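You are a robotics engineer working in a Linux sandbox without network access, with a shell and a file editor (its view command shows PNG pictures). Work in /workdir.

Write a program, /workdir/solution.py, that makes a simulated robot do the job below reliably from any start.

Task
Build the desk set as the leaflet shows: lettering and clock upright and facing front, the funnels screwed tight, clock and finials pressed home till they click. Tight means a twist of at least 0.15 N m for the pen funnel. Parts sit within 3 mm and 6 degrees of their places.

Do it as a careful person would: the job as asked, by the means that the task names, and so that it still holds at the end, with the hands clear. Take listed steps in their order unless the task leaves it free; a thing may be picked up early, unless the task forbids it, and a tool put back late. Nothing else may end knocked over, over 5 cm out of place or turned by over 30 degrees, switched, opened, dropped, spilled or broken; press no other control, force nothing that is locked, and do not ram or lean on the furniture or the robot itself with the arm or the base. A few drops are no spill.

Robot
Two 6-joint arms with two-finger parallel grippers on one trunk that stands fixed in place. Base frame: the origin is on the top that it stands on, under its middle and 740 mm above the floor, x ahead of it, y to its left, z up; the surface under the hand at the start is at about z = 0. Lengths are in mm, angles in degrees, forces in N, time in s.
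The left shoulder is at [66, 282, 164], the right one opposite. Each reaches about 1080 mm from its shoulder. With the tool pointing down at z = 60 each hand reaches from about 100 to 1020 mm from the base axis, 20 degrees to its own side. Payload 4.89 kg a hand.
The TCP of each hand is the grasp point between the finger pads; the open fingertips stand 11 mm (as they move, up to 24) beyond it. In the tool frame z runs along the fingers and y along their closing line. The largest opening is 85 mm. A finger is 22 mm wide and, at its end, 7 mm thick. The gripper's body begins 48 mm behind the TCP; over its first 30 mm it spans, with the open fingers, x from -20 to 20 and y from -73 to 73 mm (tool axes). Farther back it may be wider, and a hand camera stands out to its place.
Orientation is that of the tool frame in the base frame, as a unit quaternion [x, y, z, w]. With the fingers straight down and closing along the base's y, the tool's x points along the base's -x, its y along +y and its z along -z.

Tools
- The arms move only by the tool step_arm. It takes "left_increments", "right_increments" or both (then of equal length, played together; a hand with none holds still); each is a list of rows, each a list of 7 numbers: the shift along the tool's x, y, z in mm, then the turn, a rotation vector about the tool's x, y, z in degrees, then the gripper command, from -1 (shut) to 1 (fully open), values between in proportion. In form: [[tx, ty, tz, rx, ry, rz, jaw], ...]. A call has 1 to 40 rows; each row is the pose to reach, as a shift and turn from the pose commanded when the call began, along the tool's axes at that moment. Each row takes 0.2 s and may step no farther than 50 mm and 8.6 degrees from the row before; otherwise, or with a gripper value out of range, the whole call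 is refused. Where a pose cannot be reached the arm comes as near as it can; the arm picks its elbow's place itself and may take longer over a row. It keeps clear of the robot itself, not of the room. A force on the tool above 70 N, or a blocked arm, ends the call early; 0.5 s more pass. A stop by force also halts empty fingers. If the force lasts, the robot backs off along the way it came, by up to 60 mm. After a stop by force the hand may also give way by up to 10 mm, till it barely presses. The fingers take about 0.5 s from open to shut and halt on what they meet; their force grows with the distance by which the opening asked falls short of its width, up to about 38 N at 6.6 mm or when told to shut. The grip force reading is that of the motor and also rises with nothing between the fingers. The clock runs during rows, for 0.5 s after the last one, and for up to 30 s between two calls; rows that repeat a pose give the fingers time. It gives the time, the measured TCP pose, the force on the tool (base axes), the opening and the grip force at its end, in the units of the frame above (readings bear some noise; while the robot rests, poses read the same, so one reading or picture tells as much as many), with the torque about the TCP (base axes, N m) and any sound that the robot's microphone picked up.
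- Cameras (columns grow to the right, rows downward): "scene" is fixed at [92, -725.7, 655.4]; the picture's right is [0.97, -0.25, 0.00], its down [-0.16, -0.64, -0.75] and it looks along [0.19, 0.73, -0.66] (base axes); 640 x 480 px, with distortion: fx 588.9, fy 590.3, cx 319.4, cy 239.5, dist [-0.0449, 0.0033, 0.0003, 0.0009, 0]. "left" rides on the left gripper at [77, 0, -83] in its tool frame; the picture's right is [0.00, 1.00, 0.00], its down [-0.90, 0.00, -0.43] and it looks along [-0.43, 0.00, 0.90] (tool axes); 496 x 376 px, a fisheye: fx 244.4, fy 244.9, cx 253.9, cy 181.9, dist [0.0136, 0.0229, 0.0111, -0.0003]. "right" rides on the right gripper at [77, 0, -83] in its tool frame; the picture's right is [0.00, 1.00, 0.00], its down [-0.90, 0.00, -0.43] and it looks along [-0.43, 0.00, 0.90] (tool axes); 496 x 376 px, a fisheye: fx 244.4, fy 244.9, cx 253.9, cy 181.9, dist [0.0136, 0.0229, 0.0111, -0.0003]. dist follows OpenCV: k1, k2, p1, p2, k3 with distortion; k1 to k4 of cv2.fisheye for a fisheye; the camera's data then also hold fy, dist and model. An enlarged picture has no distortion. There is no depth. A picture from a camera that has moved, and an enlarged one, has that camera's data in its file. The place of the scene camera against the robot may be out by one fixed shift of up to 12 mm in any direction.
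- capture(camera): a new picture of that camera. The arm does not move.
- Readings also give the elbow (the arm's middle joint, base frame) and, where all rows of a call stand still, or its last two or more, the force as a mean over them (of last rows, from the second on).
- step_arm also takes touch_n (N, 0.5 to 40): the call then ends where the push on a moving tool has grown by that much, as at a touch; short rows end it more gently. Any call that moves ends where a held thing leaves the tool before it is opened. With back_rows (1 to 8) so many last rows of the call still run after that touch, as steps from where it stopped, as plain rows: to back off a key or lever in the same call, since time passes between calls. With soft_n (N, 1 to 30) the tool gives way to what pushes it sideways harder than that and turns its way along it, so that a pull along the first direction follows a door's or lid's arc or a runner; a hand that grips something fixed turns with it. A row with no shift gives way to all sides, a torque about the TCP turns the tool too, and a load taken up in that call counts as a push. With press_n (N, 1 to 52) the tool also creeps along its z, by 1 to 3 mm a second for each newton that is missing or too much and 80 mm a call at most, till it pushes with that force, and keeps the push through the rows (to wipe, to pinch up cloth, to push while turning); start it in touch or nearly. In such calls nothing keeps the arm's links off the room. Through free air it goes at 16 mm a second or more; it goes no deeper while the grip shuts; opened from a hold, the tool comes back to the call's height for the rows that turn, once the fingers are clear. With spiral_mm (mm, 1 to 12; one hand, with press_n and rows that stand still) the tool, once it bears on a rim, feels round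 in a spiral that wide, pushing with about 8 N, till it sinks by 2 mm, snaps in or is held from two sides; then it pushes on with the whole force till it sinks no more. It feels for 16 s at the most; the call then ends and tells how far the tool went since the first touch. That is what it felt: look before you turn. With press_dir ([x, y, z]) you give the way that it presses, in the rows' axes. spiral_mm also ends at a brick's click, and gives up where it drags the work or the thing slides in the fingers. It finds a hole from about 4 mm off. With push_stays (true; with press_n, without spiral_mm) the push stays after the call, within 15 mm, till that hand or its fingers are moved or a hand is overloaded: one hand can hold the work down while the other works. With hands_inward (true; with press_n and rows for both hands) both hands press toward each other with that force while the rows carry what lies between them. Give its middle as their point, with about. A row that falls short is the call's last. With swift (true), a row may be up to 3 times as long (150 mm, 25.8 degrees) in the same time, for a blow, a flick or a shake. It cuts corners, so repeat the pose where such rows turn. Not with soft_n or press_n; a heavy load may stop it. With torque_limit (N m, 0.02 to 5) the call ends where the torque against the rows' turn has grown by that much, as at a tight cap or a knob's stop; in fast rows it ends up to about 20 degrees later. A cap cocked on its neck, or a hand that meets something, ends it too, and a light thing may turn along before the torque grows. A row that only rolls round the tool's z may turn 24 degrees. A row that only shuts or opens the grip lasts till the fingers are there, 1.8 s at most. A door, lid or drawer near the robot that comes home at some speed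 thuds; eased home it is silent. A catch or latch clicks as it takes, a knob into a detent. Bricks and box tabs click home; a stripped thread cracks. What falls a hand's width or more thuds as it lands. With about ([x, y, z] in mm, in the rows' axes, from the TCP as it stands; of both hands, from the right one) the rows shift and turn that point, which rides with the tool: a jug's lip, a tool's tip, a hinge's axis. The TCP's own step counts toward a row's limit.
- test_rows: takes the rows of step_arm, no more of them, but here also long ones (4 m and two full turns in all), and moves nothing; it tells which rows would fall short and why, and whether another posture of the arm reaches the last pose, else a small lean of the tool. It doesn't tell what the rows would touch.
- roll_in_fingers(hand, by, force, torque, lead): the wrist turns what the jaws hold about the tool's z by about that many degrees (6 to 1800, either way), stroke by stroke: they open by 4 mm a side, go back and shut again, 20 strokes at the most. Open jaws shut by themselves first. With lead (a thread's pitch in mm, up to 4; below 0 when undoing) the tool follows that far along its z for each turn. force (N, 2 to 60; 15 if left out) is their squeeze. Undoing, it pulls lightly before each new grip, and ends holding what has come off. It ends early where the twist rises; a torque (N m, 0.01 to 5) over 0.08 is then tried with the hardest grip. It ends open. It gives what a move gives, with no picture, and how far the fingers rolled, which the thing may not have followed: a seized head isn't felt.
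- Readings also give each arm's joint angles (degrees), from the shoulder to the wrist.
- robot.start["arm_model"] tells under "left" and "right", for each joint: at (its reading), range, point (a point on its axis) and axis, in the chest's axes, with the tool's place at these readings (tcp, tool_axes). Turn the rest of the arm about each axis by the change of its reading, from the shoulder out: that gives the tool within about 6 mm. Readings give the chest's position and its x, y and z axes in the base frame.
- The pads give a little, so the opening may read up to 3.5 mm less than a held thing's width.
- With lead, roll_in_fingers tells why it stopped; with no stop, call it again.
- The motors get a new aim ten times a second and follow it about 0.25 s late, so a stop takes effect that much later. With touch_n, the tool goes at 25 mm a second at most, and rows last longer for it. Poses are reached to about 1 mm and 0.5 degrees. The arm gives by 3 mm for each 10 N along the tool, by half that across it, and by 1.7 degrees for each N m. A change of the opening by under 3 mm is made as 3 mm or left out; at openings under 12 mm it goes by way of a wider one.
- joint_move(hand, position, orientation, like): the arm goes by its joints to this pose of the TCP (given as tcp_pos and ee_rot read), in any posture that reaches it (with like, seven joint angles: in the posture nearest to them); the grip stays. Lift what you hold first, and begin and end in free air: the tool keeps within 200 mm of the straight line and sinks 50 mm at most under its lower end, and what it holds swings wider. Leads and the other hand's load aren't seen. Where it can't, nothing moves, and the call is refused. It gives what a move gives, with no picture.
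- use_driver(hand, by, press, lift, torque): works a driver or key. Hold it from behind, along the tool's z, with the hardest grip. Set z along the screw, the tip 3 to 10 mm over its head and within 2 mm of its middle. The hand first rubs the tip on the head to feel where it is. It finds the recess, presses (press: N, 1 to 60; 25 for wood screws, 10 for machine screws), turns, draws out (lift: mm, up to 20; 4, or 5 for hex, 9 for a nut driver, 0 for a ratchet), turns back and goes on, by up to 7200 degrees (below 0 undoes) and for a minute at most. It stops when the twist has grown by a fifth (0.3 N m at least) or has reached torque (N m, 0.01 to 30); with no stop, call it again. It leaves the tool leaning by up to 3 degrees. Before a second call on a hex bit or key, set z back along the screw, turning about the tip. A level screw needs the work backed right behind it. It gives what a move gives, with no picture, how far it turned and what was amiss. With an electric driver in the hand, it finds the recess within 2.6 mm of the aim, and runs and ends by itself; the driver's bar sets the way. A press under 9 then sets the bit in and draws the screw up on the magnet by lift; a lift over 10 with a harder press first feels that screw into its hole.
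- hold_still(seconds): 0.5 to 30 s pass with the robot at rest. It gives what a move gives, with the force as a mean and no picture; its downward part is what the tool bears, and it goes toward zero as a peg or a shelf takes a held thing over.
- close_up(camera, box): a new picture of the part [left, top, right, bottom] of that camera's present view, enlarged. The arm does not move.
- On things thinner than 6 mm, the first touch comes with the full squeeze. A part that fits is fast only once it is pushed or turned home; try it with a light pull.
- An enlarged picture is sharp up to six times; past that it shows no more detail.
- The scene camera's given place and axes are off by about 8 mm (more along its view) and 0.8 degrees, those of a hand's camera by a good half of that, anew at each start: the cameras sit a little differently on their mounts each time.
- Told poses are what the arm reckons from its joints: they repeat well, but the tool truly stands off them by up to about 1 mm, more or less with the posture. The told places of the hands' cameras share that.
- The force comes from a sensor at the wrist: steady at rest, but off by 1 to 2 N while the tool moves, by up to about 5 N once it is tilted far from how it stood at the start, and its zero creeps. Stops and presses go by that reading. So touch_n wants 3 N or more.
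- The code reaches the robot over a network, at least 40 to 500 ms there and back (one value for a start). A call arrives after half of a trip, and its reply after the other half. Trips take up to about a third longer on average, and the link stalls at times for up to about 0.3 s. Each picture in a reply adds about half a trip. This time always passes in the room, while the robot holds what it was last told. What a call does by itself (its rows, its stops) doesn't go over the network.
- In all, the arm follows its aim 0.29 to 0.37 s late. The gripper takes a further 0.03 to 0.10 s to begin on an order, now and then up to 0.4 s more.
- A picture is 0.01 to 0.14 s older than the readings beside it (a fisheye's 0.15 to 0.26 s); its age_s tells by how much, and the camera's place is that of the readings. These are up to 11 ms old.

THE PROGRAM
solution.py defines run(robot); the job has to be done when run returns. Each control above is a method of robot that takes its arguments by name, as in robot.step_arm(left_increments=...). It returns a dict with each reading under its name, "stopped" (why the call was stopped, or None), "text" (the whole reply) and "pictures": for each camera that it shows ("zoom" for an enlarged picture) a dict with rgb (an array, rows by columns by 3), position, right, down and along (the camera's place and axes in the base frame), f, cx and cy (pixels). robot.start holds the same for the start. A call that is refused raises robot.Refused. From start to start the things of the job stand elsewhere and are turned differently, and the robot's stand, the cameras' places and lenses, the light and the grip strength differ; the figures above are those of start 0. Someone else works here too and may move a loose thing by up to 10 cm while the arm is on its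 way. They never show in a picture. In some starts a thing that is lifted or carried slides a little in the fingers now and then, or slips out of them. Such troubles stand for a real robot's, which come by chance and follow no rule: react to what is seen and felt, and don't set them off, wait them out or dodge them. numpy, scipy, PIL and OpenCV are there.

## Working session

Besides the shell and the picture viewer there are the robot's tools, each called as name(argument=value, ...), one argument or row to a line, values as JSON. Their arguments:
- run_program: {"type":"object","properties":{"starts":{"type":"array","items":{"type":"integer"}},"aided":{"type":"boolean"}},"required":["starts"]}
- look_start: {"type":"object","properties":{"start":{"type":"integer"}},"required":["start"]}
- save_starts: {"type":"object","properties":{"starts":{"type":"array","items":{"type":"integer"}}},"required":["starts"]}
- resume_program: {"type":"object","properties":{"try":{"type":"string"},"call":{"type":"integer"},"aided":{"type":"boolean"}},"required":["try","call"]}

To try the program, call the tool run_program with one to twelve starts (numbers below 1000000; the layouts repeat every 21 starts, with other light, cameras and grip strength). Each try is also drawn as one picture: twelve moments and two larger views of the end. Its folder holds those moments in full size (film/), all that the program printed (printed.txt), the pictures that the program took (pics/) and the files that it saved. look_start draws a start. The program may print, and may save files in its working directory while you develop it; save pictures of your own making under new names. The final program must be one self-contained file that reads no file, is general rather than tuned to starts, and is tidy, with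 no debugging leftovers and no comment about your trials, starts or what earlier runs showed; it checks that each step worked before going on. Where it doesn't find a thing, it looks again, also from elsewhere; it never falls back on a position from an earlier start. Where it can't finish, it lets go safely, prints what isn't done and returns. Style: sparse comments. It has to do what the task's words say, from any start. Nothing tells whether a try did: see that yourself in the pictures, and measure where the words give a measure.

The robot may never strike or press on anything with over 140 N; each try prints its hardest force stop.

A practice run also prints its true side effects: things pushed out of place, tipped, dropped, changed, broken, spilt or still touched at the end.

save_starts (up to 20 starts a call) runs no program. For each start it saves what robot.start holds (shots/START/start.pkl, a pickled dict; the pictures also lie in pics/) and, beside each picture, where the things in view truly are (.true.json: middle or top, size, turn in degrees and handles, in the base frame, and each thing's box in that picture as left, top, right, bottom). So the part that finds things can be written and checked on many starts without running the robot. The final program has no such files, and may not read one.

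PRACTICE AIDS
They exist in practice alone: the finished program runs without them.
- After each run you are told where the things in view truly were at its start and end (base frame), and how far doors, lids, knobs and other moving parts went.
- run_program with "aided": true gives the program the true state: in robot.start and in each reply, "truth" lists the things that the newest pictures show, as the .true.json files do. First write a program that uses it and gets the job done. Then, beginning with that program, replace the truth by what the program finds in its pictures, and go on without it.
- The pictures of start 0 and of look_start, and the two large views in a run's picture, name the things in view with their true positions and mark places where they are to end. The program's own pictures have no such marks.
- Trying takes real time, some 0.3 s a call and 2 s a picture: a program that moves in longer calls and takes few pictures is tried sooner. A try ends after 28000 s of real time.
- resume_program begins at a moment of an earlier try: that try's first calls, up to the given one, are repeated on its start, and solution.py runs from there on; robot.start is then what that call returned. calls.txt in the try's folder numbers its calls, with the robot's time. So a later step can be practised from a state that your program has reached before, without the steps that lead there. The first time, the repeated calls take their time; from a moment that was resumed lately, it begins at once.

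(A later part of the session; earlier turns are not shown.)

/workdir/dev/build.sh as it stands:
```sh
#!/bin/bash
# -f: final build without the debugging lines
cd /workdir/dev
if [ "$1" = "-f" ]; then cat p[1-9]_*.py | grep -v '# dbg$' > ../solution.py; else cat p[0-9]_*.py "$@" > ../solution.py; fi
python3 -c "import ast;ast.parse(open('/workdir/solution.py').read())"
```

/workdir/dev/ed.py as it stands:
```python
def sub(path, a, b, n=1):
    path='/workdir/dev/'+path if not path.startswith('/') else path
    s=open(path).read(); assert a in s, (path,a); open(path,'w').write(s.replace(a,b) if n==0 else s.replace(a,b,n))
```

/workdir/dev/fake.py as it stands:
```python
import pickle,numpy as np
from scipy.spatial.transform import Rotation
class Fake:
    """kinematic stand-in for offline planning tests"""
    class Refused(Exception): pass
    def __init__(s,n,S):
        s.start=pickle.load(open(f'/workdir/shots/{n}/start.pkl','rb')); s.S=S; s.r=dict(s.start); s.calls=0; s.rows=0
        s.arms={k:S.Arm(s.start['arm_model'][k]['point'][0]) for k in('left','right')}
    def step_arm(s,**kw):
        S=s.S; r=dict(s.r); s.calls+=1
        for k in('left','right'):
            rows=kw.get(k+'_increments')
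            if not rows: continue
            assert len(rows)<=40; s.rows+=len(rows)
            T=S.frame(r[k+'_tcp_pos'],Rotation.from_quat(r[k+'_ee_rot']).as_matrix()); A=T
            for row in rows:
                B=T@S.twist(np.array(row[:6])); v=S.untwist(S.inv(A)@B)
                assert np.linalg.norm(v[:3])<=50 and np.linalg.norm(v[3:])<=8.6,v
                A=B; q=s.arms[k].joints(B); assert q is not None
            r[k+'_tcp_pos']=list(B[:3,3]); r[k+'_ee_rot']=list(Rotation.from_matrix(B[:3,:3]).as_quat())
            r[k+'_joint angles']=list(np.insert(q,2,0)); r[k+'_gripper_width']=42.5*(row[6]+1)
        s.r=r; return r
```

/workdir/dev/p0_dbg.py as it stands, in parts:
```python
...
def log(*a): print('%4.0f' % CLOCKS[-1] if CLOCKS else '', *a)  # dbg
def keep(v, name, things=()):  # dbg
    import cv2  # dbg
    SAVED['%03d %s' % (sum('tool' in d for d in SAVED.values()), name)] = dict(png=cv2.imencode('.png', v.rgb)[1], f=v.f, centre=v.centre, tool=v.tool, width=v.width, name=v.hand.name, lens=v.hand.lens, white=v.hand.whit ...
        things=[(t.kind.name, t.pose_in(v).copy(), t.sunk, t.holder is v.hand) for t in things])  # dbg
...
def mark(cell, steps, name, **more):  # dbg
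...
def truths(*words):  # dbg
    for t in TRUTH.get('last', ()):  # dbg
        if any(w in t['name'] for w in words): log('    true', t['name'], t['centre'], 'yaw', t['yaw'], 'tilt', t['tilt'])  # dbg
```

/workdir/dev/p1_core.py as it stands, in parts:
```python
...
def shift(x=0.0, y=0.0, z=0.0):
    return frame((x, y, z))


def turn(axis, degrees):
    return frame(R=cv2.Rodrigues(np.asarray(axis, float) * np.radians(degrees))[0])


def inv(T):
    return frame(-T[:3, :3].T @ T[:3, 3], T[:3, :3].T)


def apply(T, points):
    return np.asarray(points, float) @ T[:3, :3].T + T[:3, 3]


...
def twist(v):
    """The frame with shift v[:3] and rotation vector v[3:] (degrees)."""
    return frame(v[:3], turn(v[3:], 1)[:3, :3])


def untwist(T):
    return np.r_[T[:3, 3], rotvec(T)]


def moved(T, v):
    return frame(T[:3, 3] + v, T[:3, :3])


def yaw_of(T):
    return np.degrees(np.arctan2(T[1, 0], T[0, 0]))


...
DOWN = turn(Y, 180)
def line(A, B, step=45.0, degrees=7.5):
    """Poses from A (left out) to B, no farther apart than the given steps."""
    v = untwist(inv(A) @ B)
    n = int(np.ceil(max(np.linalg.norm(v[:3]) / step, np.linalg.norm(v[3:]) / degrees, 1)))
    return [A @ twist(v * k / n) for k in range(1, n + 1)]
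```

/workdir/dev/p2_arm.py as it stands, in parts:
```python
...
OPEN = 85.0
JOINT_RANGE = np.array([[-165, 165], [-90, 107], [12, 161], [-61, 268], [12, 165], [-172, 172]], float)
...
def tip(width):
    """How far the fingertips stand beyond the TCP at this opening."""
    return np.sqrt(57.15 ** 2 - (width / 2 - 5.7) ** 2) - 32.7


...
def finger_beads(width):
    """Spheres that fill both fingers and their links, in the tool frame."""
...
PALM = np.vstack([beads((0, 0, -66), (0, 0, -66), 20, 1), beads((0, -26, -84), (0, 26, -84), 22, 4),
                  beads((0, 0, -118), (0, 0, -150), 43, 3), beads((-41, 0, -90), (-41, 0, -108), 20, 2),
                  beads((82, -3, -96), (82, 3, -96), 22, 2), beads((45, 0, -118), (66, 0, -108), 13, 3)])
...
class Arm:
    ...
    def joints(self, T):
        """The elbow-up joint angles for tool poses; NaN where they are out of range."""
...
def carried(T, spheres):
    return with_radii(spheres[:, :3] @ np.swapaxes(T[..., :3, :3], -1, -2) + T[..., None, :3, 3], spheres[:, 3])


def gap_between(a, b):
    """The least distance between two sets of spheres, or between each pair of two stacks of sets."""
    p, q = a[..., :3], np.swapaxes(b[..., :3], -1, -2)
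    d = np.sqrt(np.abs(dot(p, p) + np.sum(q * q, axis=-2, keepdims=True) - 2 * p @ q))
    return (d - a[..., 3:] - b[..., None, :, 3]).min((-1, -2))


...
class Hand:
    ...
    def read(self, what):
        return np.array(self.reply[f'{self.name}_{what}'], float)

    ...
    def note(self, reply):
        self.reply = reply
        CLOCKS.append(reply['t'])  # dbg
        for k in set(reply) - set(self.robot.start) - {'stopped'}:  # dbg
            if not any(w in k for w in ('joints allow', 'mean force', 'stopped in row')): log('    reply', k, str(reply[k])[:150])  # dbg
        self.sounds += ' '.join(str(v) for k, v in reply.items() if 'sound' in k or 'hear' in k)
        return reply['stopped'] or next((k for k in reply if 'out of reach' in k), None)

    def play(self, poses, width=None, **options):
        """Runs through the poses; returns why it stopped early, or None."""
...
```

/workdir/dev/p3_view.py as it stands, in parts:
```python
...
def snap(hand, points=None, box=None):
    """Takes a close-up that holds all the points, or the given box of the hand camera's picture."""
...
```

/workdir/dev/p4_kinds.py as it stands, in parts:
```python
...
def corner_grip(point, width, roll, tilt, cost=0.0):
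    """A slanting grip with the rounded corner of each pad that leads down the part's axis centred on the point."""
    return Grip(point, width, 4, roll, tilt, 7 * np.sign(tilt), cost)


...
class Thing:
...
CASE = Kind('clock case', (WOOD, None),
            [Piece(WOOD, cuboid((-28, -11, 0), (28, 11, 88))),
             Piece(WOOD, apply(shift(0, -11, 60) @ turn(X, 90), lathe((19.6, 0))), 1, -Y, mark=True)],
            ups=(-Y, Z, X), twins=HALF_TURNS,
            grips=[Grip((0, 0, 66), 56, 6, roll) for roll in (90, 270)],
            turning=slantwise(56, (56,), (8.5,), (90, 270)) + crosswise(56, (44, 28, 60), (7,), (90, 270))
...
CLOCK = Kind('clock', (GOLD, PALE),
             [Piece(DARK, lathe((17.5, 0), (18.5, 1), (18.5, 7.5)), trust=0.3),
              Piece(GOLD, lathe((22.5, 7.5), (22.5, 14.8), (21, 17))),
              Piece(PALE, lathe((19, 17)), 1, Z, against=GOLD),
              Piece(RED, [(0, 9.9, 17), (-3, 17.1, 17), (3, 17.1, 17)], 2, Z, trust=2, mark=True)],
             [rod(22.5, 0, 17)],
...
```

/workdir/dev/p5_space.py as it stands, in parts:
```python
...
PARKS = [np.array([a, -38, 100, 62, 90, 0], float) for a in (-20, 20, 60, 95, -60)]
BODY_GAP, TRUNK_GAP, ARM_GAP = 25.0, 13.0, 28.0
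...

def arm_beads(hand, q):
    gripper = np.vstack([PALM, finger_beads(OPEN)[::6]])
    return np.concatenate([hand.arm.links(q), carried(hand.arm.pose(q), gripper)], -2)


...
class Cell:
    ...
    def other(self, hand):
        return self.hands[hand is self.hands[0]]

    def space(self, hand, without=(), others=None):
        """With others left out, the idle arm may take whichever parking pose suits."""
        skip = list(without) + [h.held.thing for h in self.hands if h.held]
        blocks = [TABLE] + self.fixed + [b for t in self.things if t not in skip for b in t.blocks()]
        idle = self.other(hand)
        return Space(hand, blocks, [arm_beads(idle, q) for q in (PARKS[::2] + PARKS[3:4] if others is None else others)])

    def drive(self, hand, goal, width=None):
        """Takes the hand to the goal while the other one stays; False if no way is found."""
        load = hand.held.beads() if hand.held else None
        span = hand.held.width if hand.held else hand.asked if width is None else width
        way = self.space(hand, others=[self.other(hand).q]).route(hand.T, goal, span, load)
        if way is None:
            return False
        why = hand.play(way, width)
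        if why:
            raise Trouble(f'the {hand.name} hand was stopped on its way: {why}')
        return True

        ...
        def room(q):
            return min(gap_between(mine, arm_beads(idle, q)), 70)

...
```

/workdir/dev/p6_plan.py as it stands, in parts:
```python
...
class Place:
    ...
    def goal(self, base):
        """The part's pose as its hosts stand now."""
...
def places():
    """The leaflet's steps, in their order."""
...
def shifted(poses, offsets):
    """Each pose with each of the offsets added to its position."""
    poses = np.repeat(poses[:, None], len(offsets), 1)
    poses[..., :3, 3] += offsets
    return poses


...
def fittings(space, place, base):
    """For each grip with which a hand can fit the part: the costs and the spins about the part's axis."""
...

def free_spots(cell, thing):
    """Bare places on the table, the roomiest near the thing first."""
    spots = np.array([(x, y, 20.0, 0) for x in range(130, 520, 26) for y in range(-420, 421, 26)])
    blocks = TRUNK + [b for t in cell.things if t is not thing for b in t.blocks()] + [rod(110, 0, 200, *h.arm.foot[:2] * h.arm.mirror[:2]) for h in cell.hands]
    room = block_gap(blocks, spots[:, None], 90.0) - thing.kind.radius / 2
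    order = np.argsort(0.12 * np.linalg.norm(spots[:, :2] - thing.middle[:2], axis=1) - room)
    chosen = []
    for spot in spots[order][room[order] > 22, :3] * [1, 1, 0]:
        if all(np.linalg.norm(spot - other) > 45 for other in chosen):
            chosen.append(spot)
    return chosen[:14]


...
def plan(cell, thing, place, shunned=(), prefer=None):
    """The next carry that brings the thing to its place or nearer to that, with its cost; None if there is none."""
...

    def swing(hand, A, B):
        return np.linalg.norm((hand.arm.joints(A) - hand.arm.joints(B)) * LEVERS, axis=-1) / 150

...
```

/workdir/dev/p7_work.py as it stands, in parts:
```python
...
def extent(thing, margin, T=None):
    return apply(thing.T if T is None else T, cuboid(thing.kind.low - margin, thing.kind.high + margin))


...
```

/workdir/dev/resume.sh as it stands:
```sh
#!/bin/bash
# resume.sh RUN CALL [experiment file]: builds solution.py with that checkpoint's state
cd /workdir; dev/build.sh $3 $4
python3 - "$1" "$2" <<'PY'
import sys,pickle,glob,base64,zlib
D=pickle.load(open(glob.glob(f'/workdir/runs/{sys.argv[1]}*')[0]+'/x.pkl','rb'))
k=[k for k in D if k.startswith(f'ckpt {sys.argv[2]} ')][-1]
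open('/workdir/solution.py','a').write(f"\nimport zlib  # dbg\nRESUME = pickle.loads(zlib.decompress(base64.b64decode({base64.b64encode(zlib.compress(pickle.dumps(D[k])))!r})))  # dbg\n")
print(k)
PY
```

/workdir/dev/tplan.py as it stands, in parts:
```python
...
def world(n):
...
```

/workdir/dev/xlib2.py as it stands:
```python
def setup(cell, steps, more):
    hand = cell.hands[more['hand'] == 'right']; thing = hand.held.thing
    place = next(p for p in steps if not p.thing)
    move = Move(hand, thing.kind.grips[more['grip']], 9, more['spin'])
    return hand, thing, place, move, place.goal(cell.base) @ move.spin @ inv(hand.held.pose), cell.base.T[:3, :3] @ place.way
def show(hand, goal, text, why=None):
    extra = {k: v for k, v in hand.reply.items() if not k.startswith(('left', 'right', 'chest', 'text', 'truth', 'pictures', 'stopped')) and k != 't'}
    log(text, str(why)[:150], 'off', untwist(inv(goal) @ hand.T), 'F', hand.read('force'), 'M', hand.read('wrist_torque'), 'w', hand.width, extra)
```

```bash
cd /workdir; cat > /tmp/e.py <<'EOF'
from ed import sub
sub('p5_space.py','''def arm_beads(hand, q):
    gripper = np.vstack([PALM, finger_beads(OPEN)[::6]])''','''def arm_beads(hand, q, width=OPEN):
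    gripper = np.vstack([PALM, finger_beads(width)[::6]])''')
sub('p5_space.py','''[arm_beads(idle, q) for q in (PARKS[::2] + PARKS[3:4] if others is None else others)])''',
'''[arm_beads(idle, idle.q, idle.width)] if as_it_is else [arm_beads(idle, q) for q in PARKS[::2] + PARKS[3:4]])''')
sub('p5_space.py','''    def space(self, hand, without=(), others=None):
        """With others left out, the idle arm may take whichever parking pose suits."""''','''    def space(self, hand, without=(), as_it_is=False):
        """Unless it is taken as it is, the idle arm may be in whichever parking pose suits."""''')
sub('p5_space.py','others=[self.other(hand).q]','as_it_is=True')
sub('p6_plan.py','''def free_spots(''','''def prop_poses():
    """Poses, in the case's frame, at which shut fingers touch its back behind the clock."""
    fingers, poses = finger_beads(0), []
    for side, tilt, roll in itertools.product(range(-90, 91, 30), (10, 25, 40, 55, 70), range(0, 360, 45)):
        T = shift(z=60) @ turn(Z, side) @ turn(X, -tilt) @ DOWN @ turn(Z, roll) @ shift(z=3 - tip(0))
        behind = carried(T, fingers)
        behind = behind[(np.abs(behind[:, 0]) < 29 + behind[:, 3]) & (behind[:, 2] < 89 + behind[:, 3])]
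        x, y, z, radius = behind[np.argmin(behind[:, 1] - behind[:, 3])]
        if np.hypot(x, z - 60) < 12:
            poses.append(moved(T, Y * (11 + radius - y)))
    return np.array(poses)


def props(cell, hand, case, tools):
    """For each of the hand's poses at the clock, the other hand's poses behind the case, as (cost, pose), best first."""
    helper = cell.other(hand)
    poses = case.T @ prop_poses()
    back = case.T[:3, 1]
    slack = cell.space(helper, [case]).slack(shifted(poses, np.outer((0, 12), back)), 0).min(1)
    poses, slack = poses[slack > 2], slack[slack > 2]
    q = helper.arm.joints(poses)
    limit = np.minimum(q - JOINT_RANGE[:, 0], JOINT_RANGE[:, 1] - q).min(1)
    strain = np.maximum(0, 12 - slack) + np.maximum(0, 20 - limit) / 2 + 5 * (1 + poses[:, :3, 2] @ back)
    found, arms = [], arm_beads(helper, q, 0)
    for tool in tools:
        gaps = gap_between(arms, arm_beads(hand, hand.arm.joints(tool), 45)) - ARM_GAP if len(poses) else slack
        costs = strain + np.maximum(0, 10 - gaps)
        found.append([(costs[k], poses[k]) for k in np.argsort(costs) if gaps[k] > 1])
    return found


def free_spots(''')
sub('p6_plan.py','''    def swing(hand, A, B):''','''    for hand in cell.hands if kind is CLOCK else ():
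        grips = list(fits[hand])
        backings = props(cell, hand, place.hosts[0].thing, [place.goal(cell.base) @ grip.tool for grip in grips])
        fits[hand] = {g: (fits[hand][g][0] + found[0][0], fits[hand][g][1]) for g, found in zip(grips, backings) if found}

    def swing(hand, A, B):''')
EOF
./py /tmp/e.py; dev/build.sh; cat > dev/tclock.py <<'EOF'
from tplan import *
print(len(prop_poses()))
for n in map(int,sys.argv[1:]) if sys.argv[1:] else range(20):
    c=world(n); st=places(); t0=time.time()
    case=[t for t in c.things if t.kind is CASE][0]; case.T=st[0].goal(c.base); st[0].thing=case
    clock=[t for t in c.things if t.kind is CLOCK][0]; o=''
    for h in c.hands:
        f=fittings(c.space(h,[clock]),st[1],c.base); gs=list(f)
        b=props(c,h,case,[st[1].goal(c.base)@g.tool for g in gs])
        o+=f' {h.name} fits {len(f)} propped {sum(map(bool,b))} n {max(map(len,b),default=0)} best {min([x[0][0]+f[g][0][0]+g.cost for g,x in zip(gs,b) if x],default=999):.0f}'
    cost,m=plan(c,clock,st[1])
    print(n,c.base.T[:2,3],round(yaw_of(c.base.T)),o,'plan',round(cost) if m else None, m and m.rest is None,'%.0fs'%(time.time()-t0),flush=True)
EOF
./py dev/tclock.py
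```

```text
208
0 [215.  11.] 1  left fits 19 propped 10 n 15 best 19 right fits 18 propped 18 n 96 best 8 plan 24 True 2s
1 [275. -20.] -90  left fits 16 propped 16 n 138 best 3 right fits 17 propped 17 n 128 best 3 plan 8 True 2s
2 [ 195. -114.] -172  left fits 14 propped 14 n 85 best 8 right fits 13 propped 5 n 22 best 9 plan 21 True 1s
3 [135. -31.] 86  left fits 20 propped 0 n 0 best 999 right fits 21 propped 0 n 0 best 999 plan None None 6s
4 [243. -14.] -128  left fits 12 propped 12 n 135 best 6 right fits 16 propped 16 n 78 best 4 plan 25 True 2s
5 [215. -80.] -91  left fits 7 propped 3 n 86 best 7 right fits 2 propped 2 n 90 best 7 plan 63 False 2s
6 [275. -20.] -90  left fits 18 propped 18 n 146 best 3 right fits 17 propped 17 n 130 best 3 plan 66 False 3s
7 [227. -90.] -90  left fits 10 propped 5 n 128 best 7 right fits 8 propped 8 n 146 best 7 plan 29 True 2s
8 [193. -59.] 86  left fits 21 propped 21 n 55 best 8 right fits 22 propped 19 n 37 best 8 plan 22 True 2s
9 [293.  10.] -86  left fits 19 propped 19 n 146 best 3 right fits 19 propped 19 n 130 best 3 plan 29 True 3s
10 [217. -58.] -98  left fits 2 propped 1 n 67 best 13 right fits 1 propped 1 n 94 best 19 plan 90 False 7s
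11 [179. -93.] -92  left fits 5 propped 0 n 0 best 999 right fits 3 propped 3 n 123 best 7 plan 66 False 2s
12 [290. -62.] 95  left fits 16 propped 16 n 98 best 3 right fits 14 propped 14 n 75 best 7 plan 70 False 4sTraceback (most recent call last):
  File "/workdir/dev/tclock.py", line 6, in <module>
    clock=[t for t in c.things if t.kind is CLOCK][0]; o=''
          ~~~~~~~~~~~~~~~~~~~~~~~~~~~~~~~~~~~~~~~~^^^
IndexError: list index out of range
```

```bash
cd /workdir; cat > /tmp/e.py <<'EOF'
from ed import sub
s=open('/workdir/dev/p6_plan.py').read()
a=s.index('def prop_poses'); b=s.index('def props(')
s=s[:a]+'''def prop_poses():
    """Poses, in the case's frame, at which shut fingers touch its back, and how far from the clock's axis they do."""
    fingers, poses, misses = finger_beads(0), [], []
    leans = [(0, 0), *itertools.product(range(-90, 91, 30), (12, 25, 40, 55))]
    for (x, z), (side, tilt), roll in itertools.product(((0, 60), (0, 80), (13, 80), (-13, 80)), leans, range(0, 360, 45)):
        T = shift(x, 0, z) @ turn(Z, side) @ turn(X, -tilt) @ DOWN @ turn(Z, roll) @ shift(z=3 - tip(0))
        behind = carried(T, fingers)
        behind = behind[(np.abs(behind[:, 0]) < 29 + behind[:, 3]) & (behind[:, 2] < 89 + behind[:, 3])]
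        x, y, z, radius = behind[np.argmin(behind[:, 1] - behind[:, 3])]
        if abs(x) < 22:
            poses.append(moved(T, Y * (11 + radius - y)))
            misses.append(np.hypot(2 * x, z - 60))
    return np.array(poses), np.array(misses)


'''+s[b:]
open('/workdir/dev/p6_plan.py','w').write(s)
sub('p6_plan.py','''    poses = case.T @ prop_poses()
    back = case.T[:3, 1]
    slack = cell.space(helper, [case]).slack(shifted(poses, np.outer((0, 12), back)), 0).min(1)
    poses, slack = poses[slack > 2], slack[slack > 2]
''','''    poses, misses = prop_poses()
    poses, back = case.T @ poses, case.T[:3, 1]
    slack = cell.space(helper, [case]).slack(shifted(poses, np.outer((0, 3), back)), 0).min(1)
    poses, slack, misses = poses[slack > 0], slack[slack > 0], misses[slack > 0]
''')
sub('p6_plan.py','+ 5 * (1 + poses[:, :3, 2] @ back)','+ 5 * (1 + poses[:, :3, 2] @ back) + misses / 5')
sub('tclock.py',"print(len(prop_poses()))","print(len(prop_poses()[0]))")
sub('tclock.py',"clock=[t for t in c.things if t.kind is CLOCK][0]","clock=([t for t in c.things if t.kind is CLOCK]+[Thing(CLOCK,shift(400,100))])[0]")
sub('tclock.py',"case=[t for t in c.things if t.kind is CASE][0]","case=([t for t in c.things if t.kind is CASE]+[Thing(CASE,shift(400,100))])[0]")
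EOF
./py /tmp/e.py; dev/build.sh; ./py dev/tclock.py 3 0 10 11 13 14 15 16 17 18 19
```

```text
854
3 [135. -31.] 86  left fits 20 propped 13 n 11 best 30 right fits 21 propped 7 n 8 best 29 plan 41 True 4s
0 [215.  11.] 1  left fits 19 propped 7 n 95 best 20 right fits 18 propped 18 n 539 best 10 plan 25 True 10s
10 [217. -58.] -98  left fits 2 propped 1 n 202 best 15 right fits 1 propped 1 n 288 best 21 plan 91 False 9s
11 [179. -93.] -92  left fits 5 propped 1 n 14 best 25 right fits 3 propped 3 n 503 best 8 plan 68 False 7s
13 [260. -30.] -83  left fits 17 propped 17 n 711 best 5 right fits 14 propped 14 n 695 best 5 plan 40 True 11s
14 [ 158. -128.] -81  left fits 5 propped 0 n 0 best 999 right fits 4 propped 4 n 739 best 13 plan 21 True 6s
15 [160.  33.] 112  left fits 20 propped 20 n 250 best 10 right fits 19 propped 14 n 225 best 17 plan 67 False 8s
16 [147. 172.] -155  left fits 0 propped 0 n 0 best 999 right fits 11 propped 0 n 0 best 999 plan None None 13s
17 [ 275. -120.] -90  left fits 15 propped 13 n 660 best 5 right fits 12 propped 12 n 746 best 10 plan 68 False 12s
18 [ 183. -174.] 9  left fits 14 propped 10 n 105 best 16 right fits 6 propped 6 n 320 best 18 plan 42 True 9s
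19 [ 190. -119.] 9  left fits 14 propped 9 n 95 best 16 right fits 9 propped 9 n 449 best 18 plan 73 False 11s
```

```bash
cd /workdir; cat > /tmp/a.py <<'EOF'
from tplan import *
n=int(sys.argv[1])
c=world(n); st=places()
case=([t for t in c.things if t.kind is CASE]+[Thing(CASE,shift(400,100))])[0]; case.T=st[0].goal(c.base); st[0].thing=case
clock=([t for t in c.things if t.kind is CLOCK]+[Thing(CLOCK,shift(400,100))])[0]
goal=st[1].goal(c.base)
names=[(roll,tilt) for roll in range(-90,91,15) for tilt in (0,20,35,42,50,57,63,70,-20,-35,-42,-50,-57,-63)]
G=[corner_grip((0,0,12.4),45,90+roll+(180 if tilt<0 else 0),tilt) for roll,tilt in names]
tops=np.array([shift(x,0,88)@turn(Z,side)@turn(X,-tilt)@DOWN@turn(Z,roll)@shift(z=-4-tip(0)) for x in (0,) for side in range(0,360,30) for tilt in (0,15,30,45,60) for roll in range(0,360,45)])
for h in c.hands:
    sp=c.space(h,[clock]); tools=np.array([goal@g.tool for g in G])
    sl=sp.slack(tools,54); q=h.arm.joints(tools)
    ok=~np.isnan(q[:,0]); room=np.full(len(G),-99.); own=room.copy()
    room[ok],own[ok]=sp.gaps(q[ok],tools[ok],54,None)
    o=c.other(h); res=[]
    for label,P in (('back',prop_poses()[0]),('top',tops)):
        P=case.T@P; s2=c.space(o,[case]).slack(P,0); P=P[s2>0]; arms=arm_beads(o,o.arm.joints(P),0)
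        for k in np.flatnonzero((room>0)&(own>-15)):
            g=gap_between(arms,arm_beads(h,q[k],45))-ARM_GAP
            res.append((round(min(g.max(),own[k]),1),label,names[k],round(own[k],1),round(g.max(),1),int((g>1).sum()),q[k].round().tolist()))
    print(h.name)
    for lab in ('back','top'):
        for r in sorted([r for r in res if r[1]==lab],reverse=True)[:6]: print('  ',*r)
EOF
./py /tmp/a.py 16; ./py /tmp/a.py 3
```

```text
left
   0.9 back (-60, 70) 0.9 8.8 219 [91.0, 9.0, 157.0, 160.0, 152.0, 18.0]
   -5.2 back (-75, 70) -5.2 7.0 170 [96.0, 16.0, 152.0, 133.0, 163.0, 41.0]
   -6.8 back (75, 70) -6.8 9.8 484 [-14.0, 6.0, 149.0, 82.0, 60.0, -87.0]
   -6.8 top (75, 70) -6.8 -6.6 0 [-14.0, 6.0, 149.0, 82.0, 60.0, -87.0]
   -6.9 top (-60, 70) 0.9 -6.9 0 [91.0, 9.0, 157.0, 160.0, 152.0, 18.0]
   -9.1 top (-75, 70) -5.2 -9.1 0 [96.0, 16.0, 152.0, 133.0, 163.0, 41.0]
right
   6.5 back (45, 70) 39.4 6.5 18 [64.0, 49.0, 60.0, 61.0, 81.0, 117.0]
   5.3 back (75, 70) 44.4 5.3 27 [62.0, 68.0, 35.0, 28.0, 75.0, 99.0]
   -3.6 back (45, 63) 30.4 -3.6 0 [67.0, 52.0, 55.0, 56.0, 86.0, 118.0]
   -3.6 back (45, -63) 40.1 -3.6 0 [67.0, 52.0, 55.0, 56.0, 86.0, -62.0]
   -5.5 back (-75, 57) -5.5 -3.7 0 [92.0, 43.0, 94.0, 95.0, 163.0, -146.0]
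   -5.5 back (-75, -57) -5.5 -3.7 0 [92.0, 43.0, 94.0, 95.0, 163.0, 34.0]
   -7.7 top (-45, 63) 0.3 -7.7 0 [88.0, 34.0, 99.0, 123.0, 140.0, 169.0]
   -8.7 top (-75, -57) -5.5 -8.7 0 [92.0, 43.0, 94.0, 95.0, 163.0, 34.0]
   -9.1 top (60, 42) -2.5 -9.1 0 [71.0, 71.0, 26.0, 27.0, 96.0, 111.0]
   -9.5 top (-75, 57) -5.5 -9.5 0 [92.0, 43.0, 94.0, 95.0, 163.0, -146.0]
   -9.6 top (-45, -63) -9.6 -7.7 0 [88.0, 34.0, 99.0, 123.0, 140.0, -11.0]
   -10.2 top (60, -42) -2.5 -10.2 0 [71.0, 71.0, 26.0, 27.0, 96.0, -69.0]
left
   16.9 back (45, 20) 47.0 16.9 29 [47.0, 40.0, 92.0, 58.0, 62.0, -126.0]
   16.6 back (30, -20) 47.0 16.6 23 [46.0, 37.0, 95.0, 63.0, 60.0, 42.0]
   15.9 back (45, -20) 47.0 15.9 27 [47.0, 40.0, 92.0, 58.0, 62.0, 54.0]
   15.7 back (45, 35) 47.0 15.7 27 [52.0, 38.0, 90.0, 63.0, 70.0, -120.0]
   15.7 back (30, 35) 47.0 15.7 23 [50.0, 32.0, 96.0, 71.0, 67.0, -131.0]
   15.3 back (30, 20) 47.0 15.3 29 [46.0, 37.0, 95.0, 63.0, 60.0, -138.0]
   12.3 top (15, 20) 47.0 12.3 186 [44.0, 34.0, 99.0, 67.0, 57.0, -151.0]
   12.3 top (0, -20) 47.0 12.3 104 [43.0, 32.0, 103.0, 70.0, 54.0, 15.0]
   10.3 top (15, -20) 47.0 10.3 118 [44.0, 34.0, 99.0, 67.0, 57.0, 29.0]
   10.2 top (0, 35) 47.0 10.2 99 [45.0, 24.0, 109.0, 85.0, 58.0, -154.0]
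   9.4 top (15, 35) 47.0 9.4 90 [47.0, 28.0, 103.0, 79.0, 63.0, -142.0]
   9.2 top (0, -35) 47.0 9.2 15 [45.0, 24.0, 109.0, 85.0, 58.0, 26.0]
right
   15.9 back (45, -20) 47.0 15.9 15 [28.0, 24.0, 123.0, 77.0, 45.0, -33.0]
   15.7 back (45, 35) 47.0 15.7 16 [25.0, 12.0, 135.0, 94.0, 42.0, 159.0]
   15.3 back (45, 20) 47.0 15.3 15 [28.0, 24.0, 123.0, 77.0, 45.0, 147.0]
   14.3 back (45, 42) 47.0 14.3 20 [24.0, 6.0, 140.0, 104.0, 40.0, 166.0]
   14.2 back (-15, 20) 47.0 14.2 10 [36.0, 27.0, 113.0, 73.0, 57.0, -151.0]
   13.9 back (45, -35) 47.0 13.9 11 [25.0, 12.0, 135.0, 94.0, 42.0, -21.0]
   12.3 top (0, -20) 47.0 12.3 98 [34.0, 25.0, 116.0, 76.0, 55.0, 15.0]
   10.9 top (-15, -20) 47.0 10.9 121 [36.0, 27.0, 113.0, 73.0, 57.0, 29.0]
   10.2 top (0, 35) 47.0 10.2 89 [36.0, 15.0, 121.0, 89.0, 58.0, -154.0]
   9.8 top (15, -20) 47.0 9.8 113 [32.0, 23.0, 119.0, 78.0, 51.0, 0.0]
   9.5 top (-15, 35) 47.0 9.5 98 [40.0, 19.0, 115.0, 83.0, 63.0, -142.0]
   9.4 top (-15, 20) 47.0 9.4 149 [36.0, 27.0, 113.0, 73.0, 57.0, -151.0]
```

```bash
cd /workdir; cat > dev/x7.py <<'EOF'
def together(cell, goals, step=0.6, **options):
    n = int(np.ceil(max(np.linalg.norm(g[:3, 3] - h.T[:3, 3]) for h, g in goals.items()) / step))
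    rows = {}
    for h, g in goals.items():
        v = untwist(inv(h.T) @ g)
        rows.update(h.rows([h.T @ twist(v * min(k / n, 1)) for k in range(1, n + 3)], h.asked))
    reply = cell.robot.step_arm(**rows, **options)
    return [h.note(reply) for h in goals][0]

def experiment(cell, steps, more):
    hand, thing, place, move, goal, way = setup(cell, steps, more)
    case, helper = place.hosts[0].thing, cell.other(hand)
    pose = hand.held.pose
    def state(text, why=None):
        R = inv(case.T)[:3, :3]
        off = R @ (apply(hand.T @ pose, (0, 0, 0)) - place.goal(cell.base)[:3, 3])
        log(text, str(why)[:60], 'clock off', off, 'F', R @ hand.read('force'), 'prop', R @ (helper.T - prop)[:3, 3], 'F', R @ helper.read('force'), hand.sounds)
        v = snap(hand, extent(case, 25)); keep(v, text, cell.things); truths('clock', 'base')
    found = props(cell, hand, case, [goal])[0]
    log(len(found), [round(c) for c, _ in found[:5]])
    for cost, prop in found[:5]:
        if cell.drive(helper, moved(prop, 3 * way + 30 * Z), 0): break
    log('prop', np.round(inv(case.T) @ prop, 2))
    log(helper.move(moved(prop, 3 * way), step=6, touch_n=5))
    for gap in (5, 2): hand.move(moved(goal, -way * (place.depth + gap)), step=8)
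    state('before')
    mark(cell, steps, 'propped', prop=prop, **more)
    why = hand.play(line(hand.T, moved(goal, -way * 0.5), 1.0), soft_n=1, touch_n=8)
    state('in', why)
    why = helper.move(moved(prop, -3 * way), step=0.8, touch_n=4)
    state('backed', why)
    for k in range(9):
        why = together(cell, {hand: moved(hand.T, 1.5 * way), helper: moved(helper.T, -1.2 * way)})
        state('squeeze', why)
        if hand.sounds or abs((hand.read('force')) @ way) > 36: break
EOF
dev/resume.sh 017 166 "xlib2.py x7.py"
```

```text
ckpt 166 near clock
```

resume_program(
  try="017_start3",
  call=166,
  aided=true,
)

```text
start 3: the program ran to its end; ended at 379 s after 21 calls; force stops 0; side effects: desk case is still touched; desk clock is still touched; picture: runs/020_start3/film.png
truly, at the start (base frame, mm): marble base middle [135.0, -31.0, 20.0], turned 86.0 degrees; brass rosette middle [448.0, -121.0, 5.0], turned 38.0 degrees; desk pen middle [350.0, 237.0, 81.0], turned -98.0 degrees; slotted pillar middle [202.0, 260.0, 51.0], turned -98.0 degrees; brass rosette middle [265.0, -367.0, 5.0], turned 14.0 degrees; desk pen middle [344.0, 183.0, 81.0], turned -98.0 degrees; slotted pillar middle [194.0, 204.0, 51.0], turned 172.0 degrees; engraved sign middle [272.0, 222.0, 41.0], turned -98.0 degrees; clock case middle [271.0, 67.0, 11.0], turned 5.0 degrees; pen funnel middle [384.0, -207.0, 42.0], turned -90.0 degrees; ball finial middle [259.0, -210.0, 19.0], turned 22.0 degrees; pen funnel middle [384.0, -263.0, 42.0], turned -90.0 degrees; ball finial middle [244.0, -263.0, 25.0], turned -90.0 degrees; clock insert middle [386.0, 68.0, 9.0], turned 61.0 degrees; desk set leaflet middle [614.0, 36.0, 133.0], turned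 -93.0 degrees; trim board middle [314.0, -235.0, 11.0], turned -90.0 degrees
truly, at the end (base frame, mm): marble base middle [135.0, -31.0, 20.0], turned 86.0 degrees; brass rosette middle [448.0, -121.0, 5.0], turned 38.0 degrees; desk pen middle [350.0, 237.0, 81.0], turned -98.0 degrees; slotted pillar middle [202.0, 260.0, 51.0], turned -98.0 degrees; brass rosette middle [265.0, -367.0, 5.0], turned 14.0 degrees; desk pen middle [344.0, 183.0, 81.0], turned -98.0 degrees; slotted pillar middle [194.0, 204.0, 51.0], turned 172.0 degrees; engraved sign middle [272.0, 222.0, 41.0], turned -98.0 degrees; clock case middle [109.0, -30.0, 56.0], turned 87.0 degrees; pen funnel middle [384.0, -207.0, 42.0], turned -90.0 degrees; ball finial middle [259.0, -210.0, 19.0], turned 22.0 degrees; pen funnel middle [384.0, -263.0, 42.0], turned -90.0 degrees; ball finial middle [244.0, -263.0, 25.0], turned -90.0 degrees; clock insert middle [121.0, -30.0, 72.0], turned 87.0 degrees; trim board middle [314.0, -235.0, 11.0], turned -90.0 degrees; desk set rack middle [272.0, 222.0, 18.0], turned -98.0 degrees
.2 ] 
 365     true marble base [135.0, -31.0, 20.0] yaw 86.0 tilt 0
 365     true clock case [108.0, -30.0, 56.0] yaw 86.0 tilt 90
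 365     true clock insert [129.0, -32.0, 72.0] yaw 86.0 tilt 90
 365 ckpt 173 propped
 367 in None clock off [ 0.01 -1.17  0.31] F [ 0.67 -4.55  3.12] prop [ 0.04  2.31 -0.01] F [-0.39 -0.12  0.2 ] 
 367     true marble base [135.0, -31.0, 20.0] yaw 86.0 tilt 0
 367     true clock case [108.0, -30.0, 56.0] yaw 86.0 tilt 89
 367     true clock insert [121.0, -31.0, 72.0] yaw 87.0 tilt 90
 370 backed stopped in row 7 (left hand): the force on the tool changed  clock off [ 0.01 -1.17  0.31] F [ 0.67 -4.55  3.12] prop [ 0.01 -0.49  0.2 ] F [-0.06  1.    0.59] 
 370     true marble base [135.0, -31.0, 20.0] yaw 86.0 tilt 0
 370     true clock case [109.0, -30.0, 56.0] yaw 87.0 tilt 91
 370     true clock insert [122.0, -31.0, 72.0] yaw 87.0 tilt 90
 371 squeeze None clock off [ 0.19 -1.75  0.21] F [ 0.14 -8.9   2.14] prop [ 0.1  -0.29  0.1 ] F [-0.44  3.98  0.38] 
 371     true marble base [135.0, -31.0, 20.0] yaw 86.0 tilt 0
 371     true clock case [109.0, -30.0, 56.0] yaw 87.0 tilt 90
 371     true clock insert [122.0, -31.0, 72.0] yaw 87.0 tilt 90
 373 squeeze None clock off [ 0.34 -1.76  0.53] F [  0.34 -12.29   1.56] prop [ 0.22 -0.68  0.11] F [-0.5   6.69  0.97] 
 373     true marble base [135.0, -31.0, 20.0] yaw 86.0 tilt 0
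 373     true clock case [109.0, -30.0, 56.0] yaw 87.0 tilt 90
 373     true clock insert [122.0, -31.0, 72.0] yaw 87.0 tilt 90
 375 squeeze None clock off [ 0.48 -1.66  0.91] F [  0.67 -16.09  -0.12] prop [ 0.32 -0.67  0.61] F [-0.43 10.5   2.15] 
 375     true marble base [135.0, -31.0, 20.0] yaw 86.0 tilt 0
 375     true clock case [109.0, -30.0, 56.0] yaw 87.0 tilt 90
 375     true clock insert [122.0, -30.0, 72.0] yaw 87.0 tilt 90
 377 squeeze None clock off [ 0.42 -1.59  0.83] F [  1.83 -20.42   1.5 ] prop [ 0.24 -0.88  0.71] F [-1.27 12.65  1.14] 
 377     true marble base [135.0, -31.0, 20.0] yaw 86.0 tilt 0
 377     true clock case [109.0, -30.0, 56.0] yaw 87.0 tilt 90
 377     true clock insert [122.0, -31.0, 72.0] yaw 87.0 tilt 90
 379     reply heard snap
 379     reply heard snap
 379 squeeze None clock off [ 0.71 -1.28  0.27] F [ -0.2  -23.27  -2.18] prop [-0.13 -1.4   1.01] F [-0.27 16.03  3.92] snap
 379     true marble base [135.0, -31.0, 20.0] yaw 86.0 tilt 0
 379     true clock case [109.0, -30.0, 56.0] yaw 87.0 tilt 91
 379     true clock insert [121.0, -30.0, 72.0] yaw 87.0 tilt 91
```

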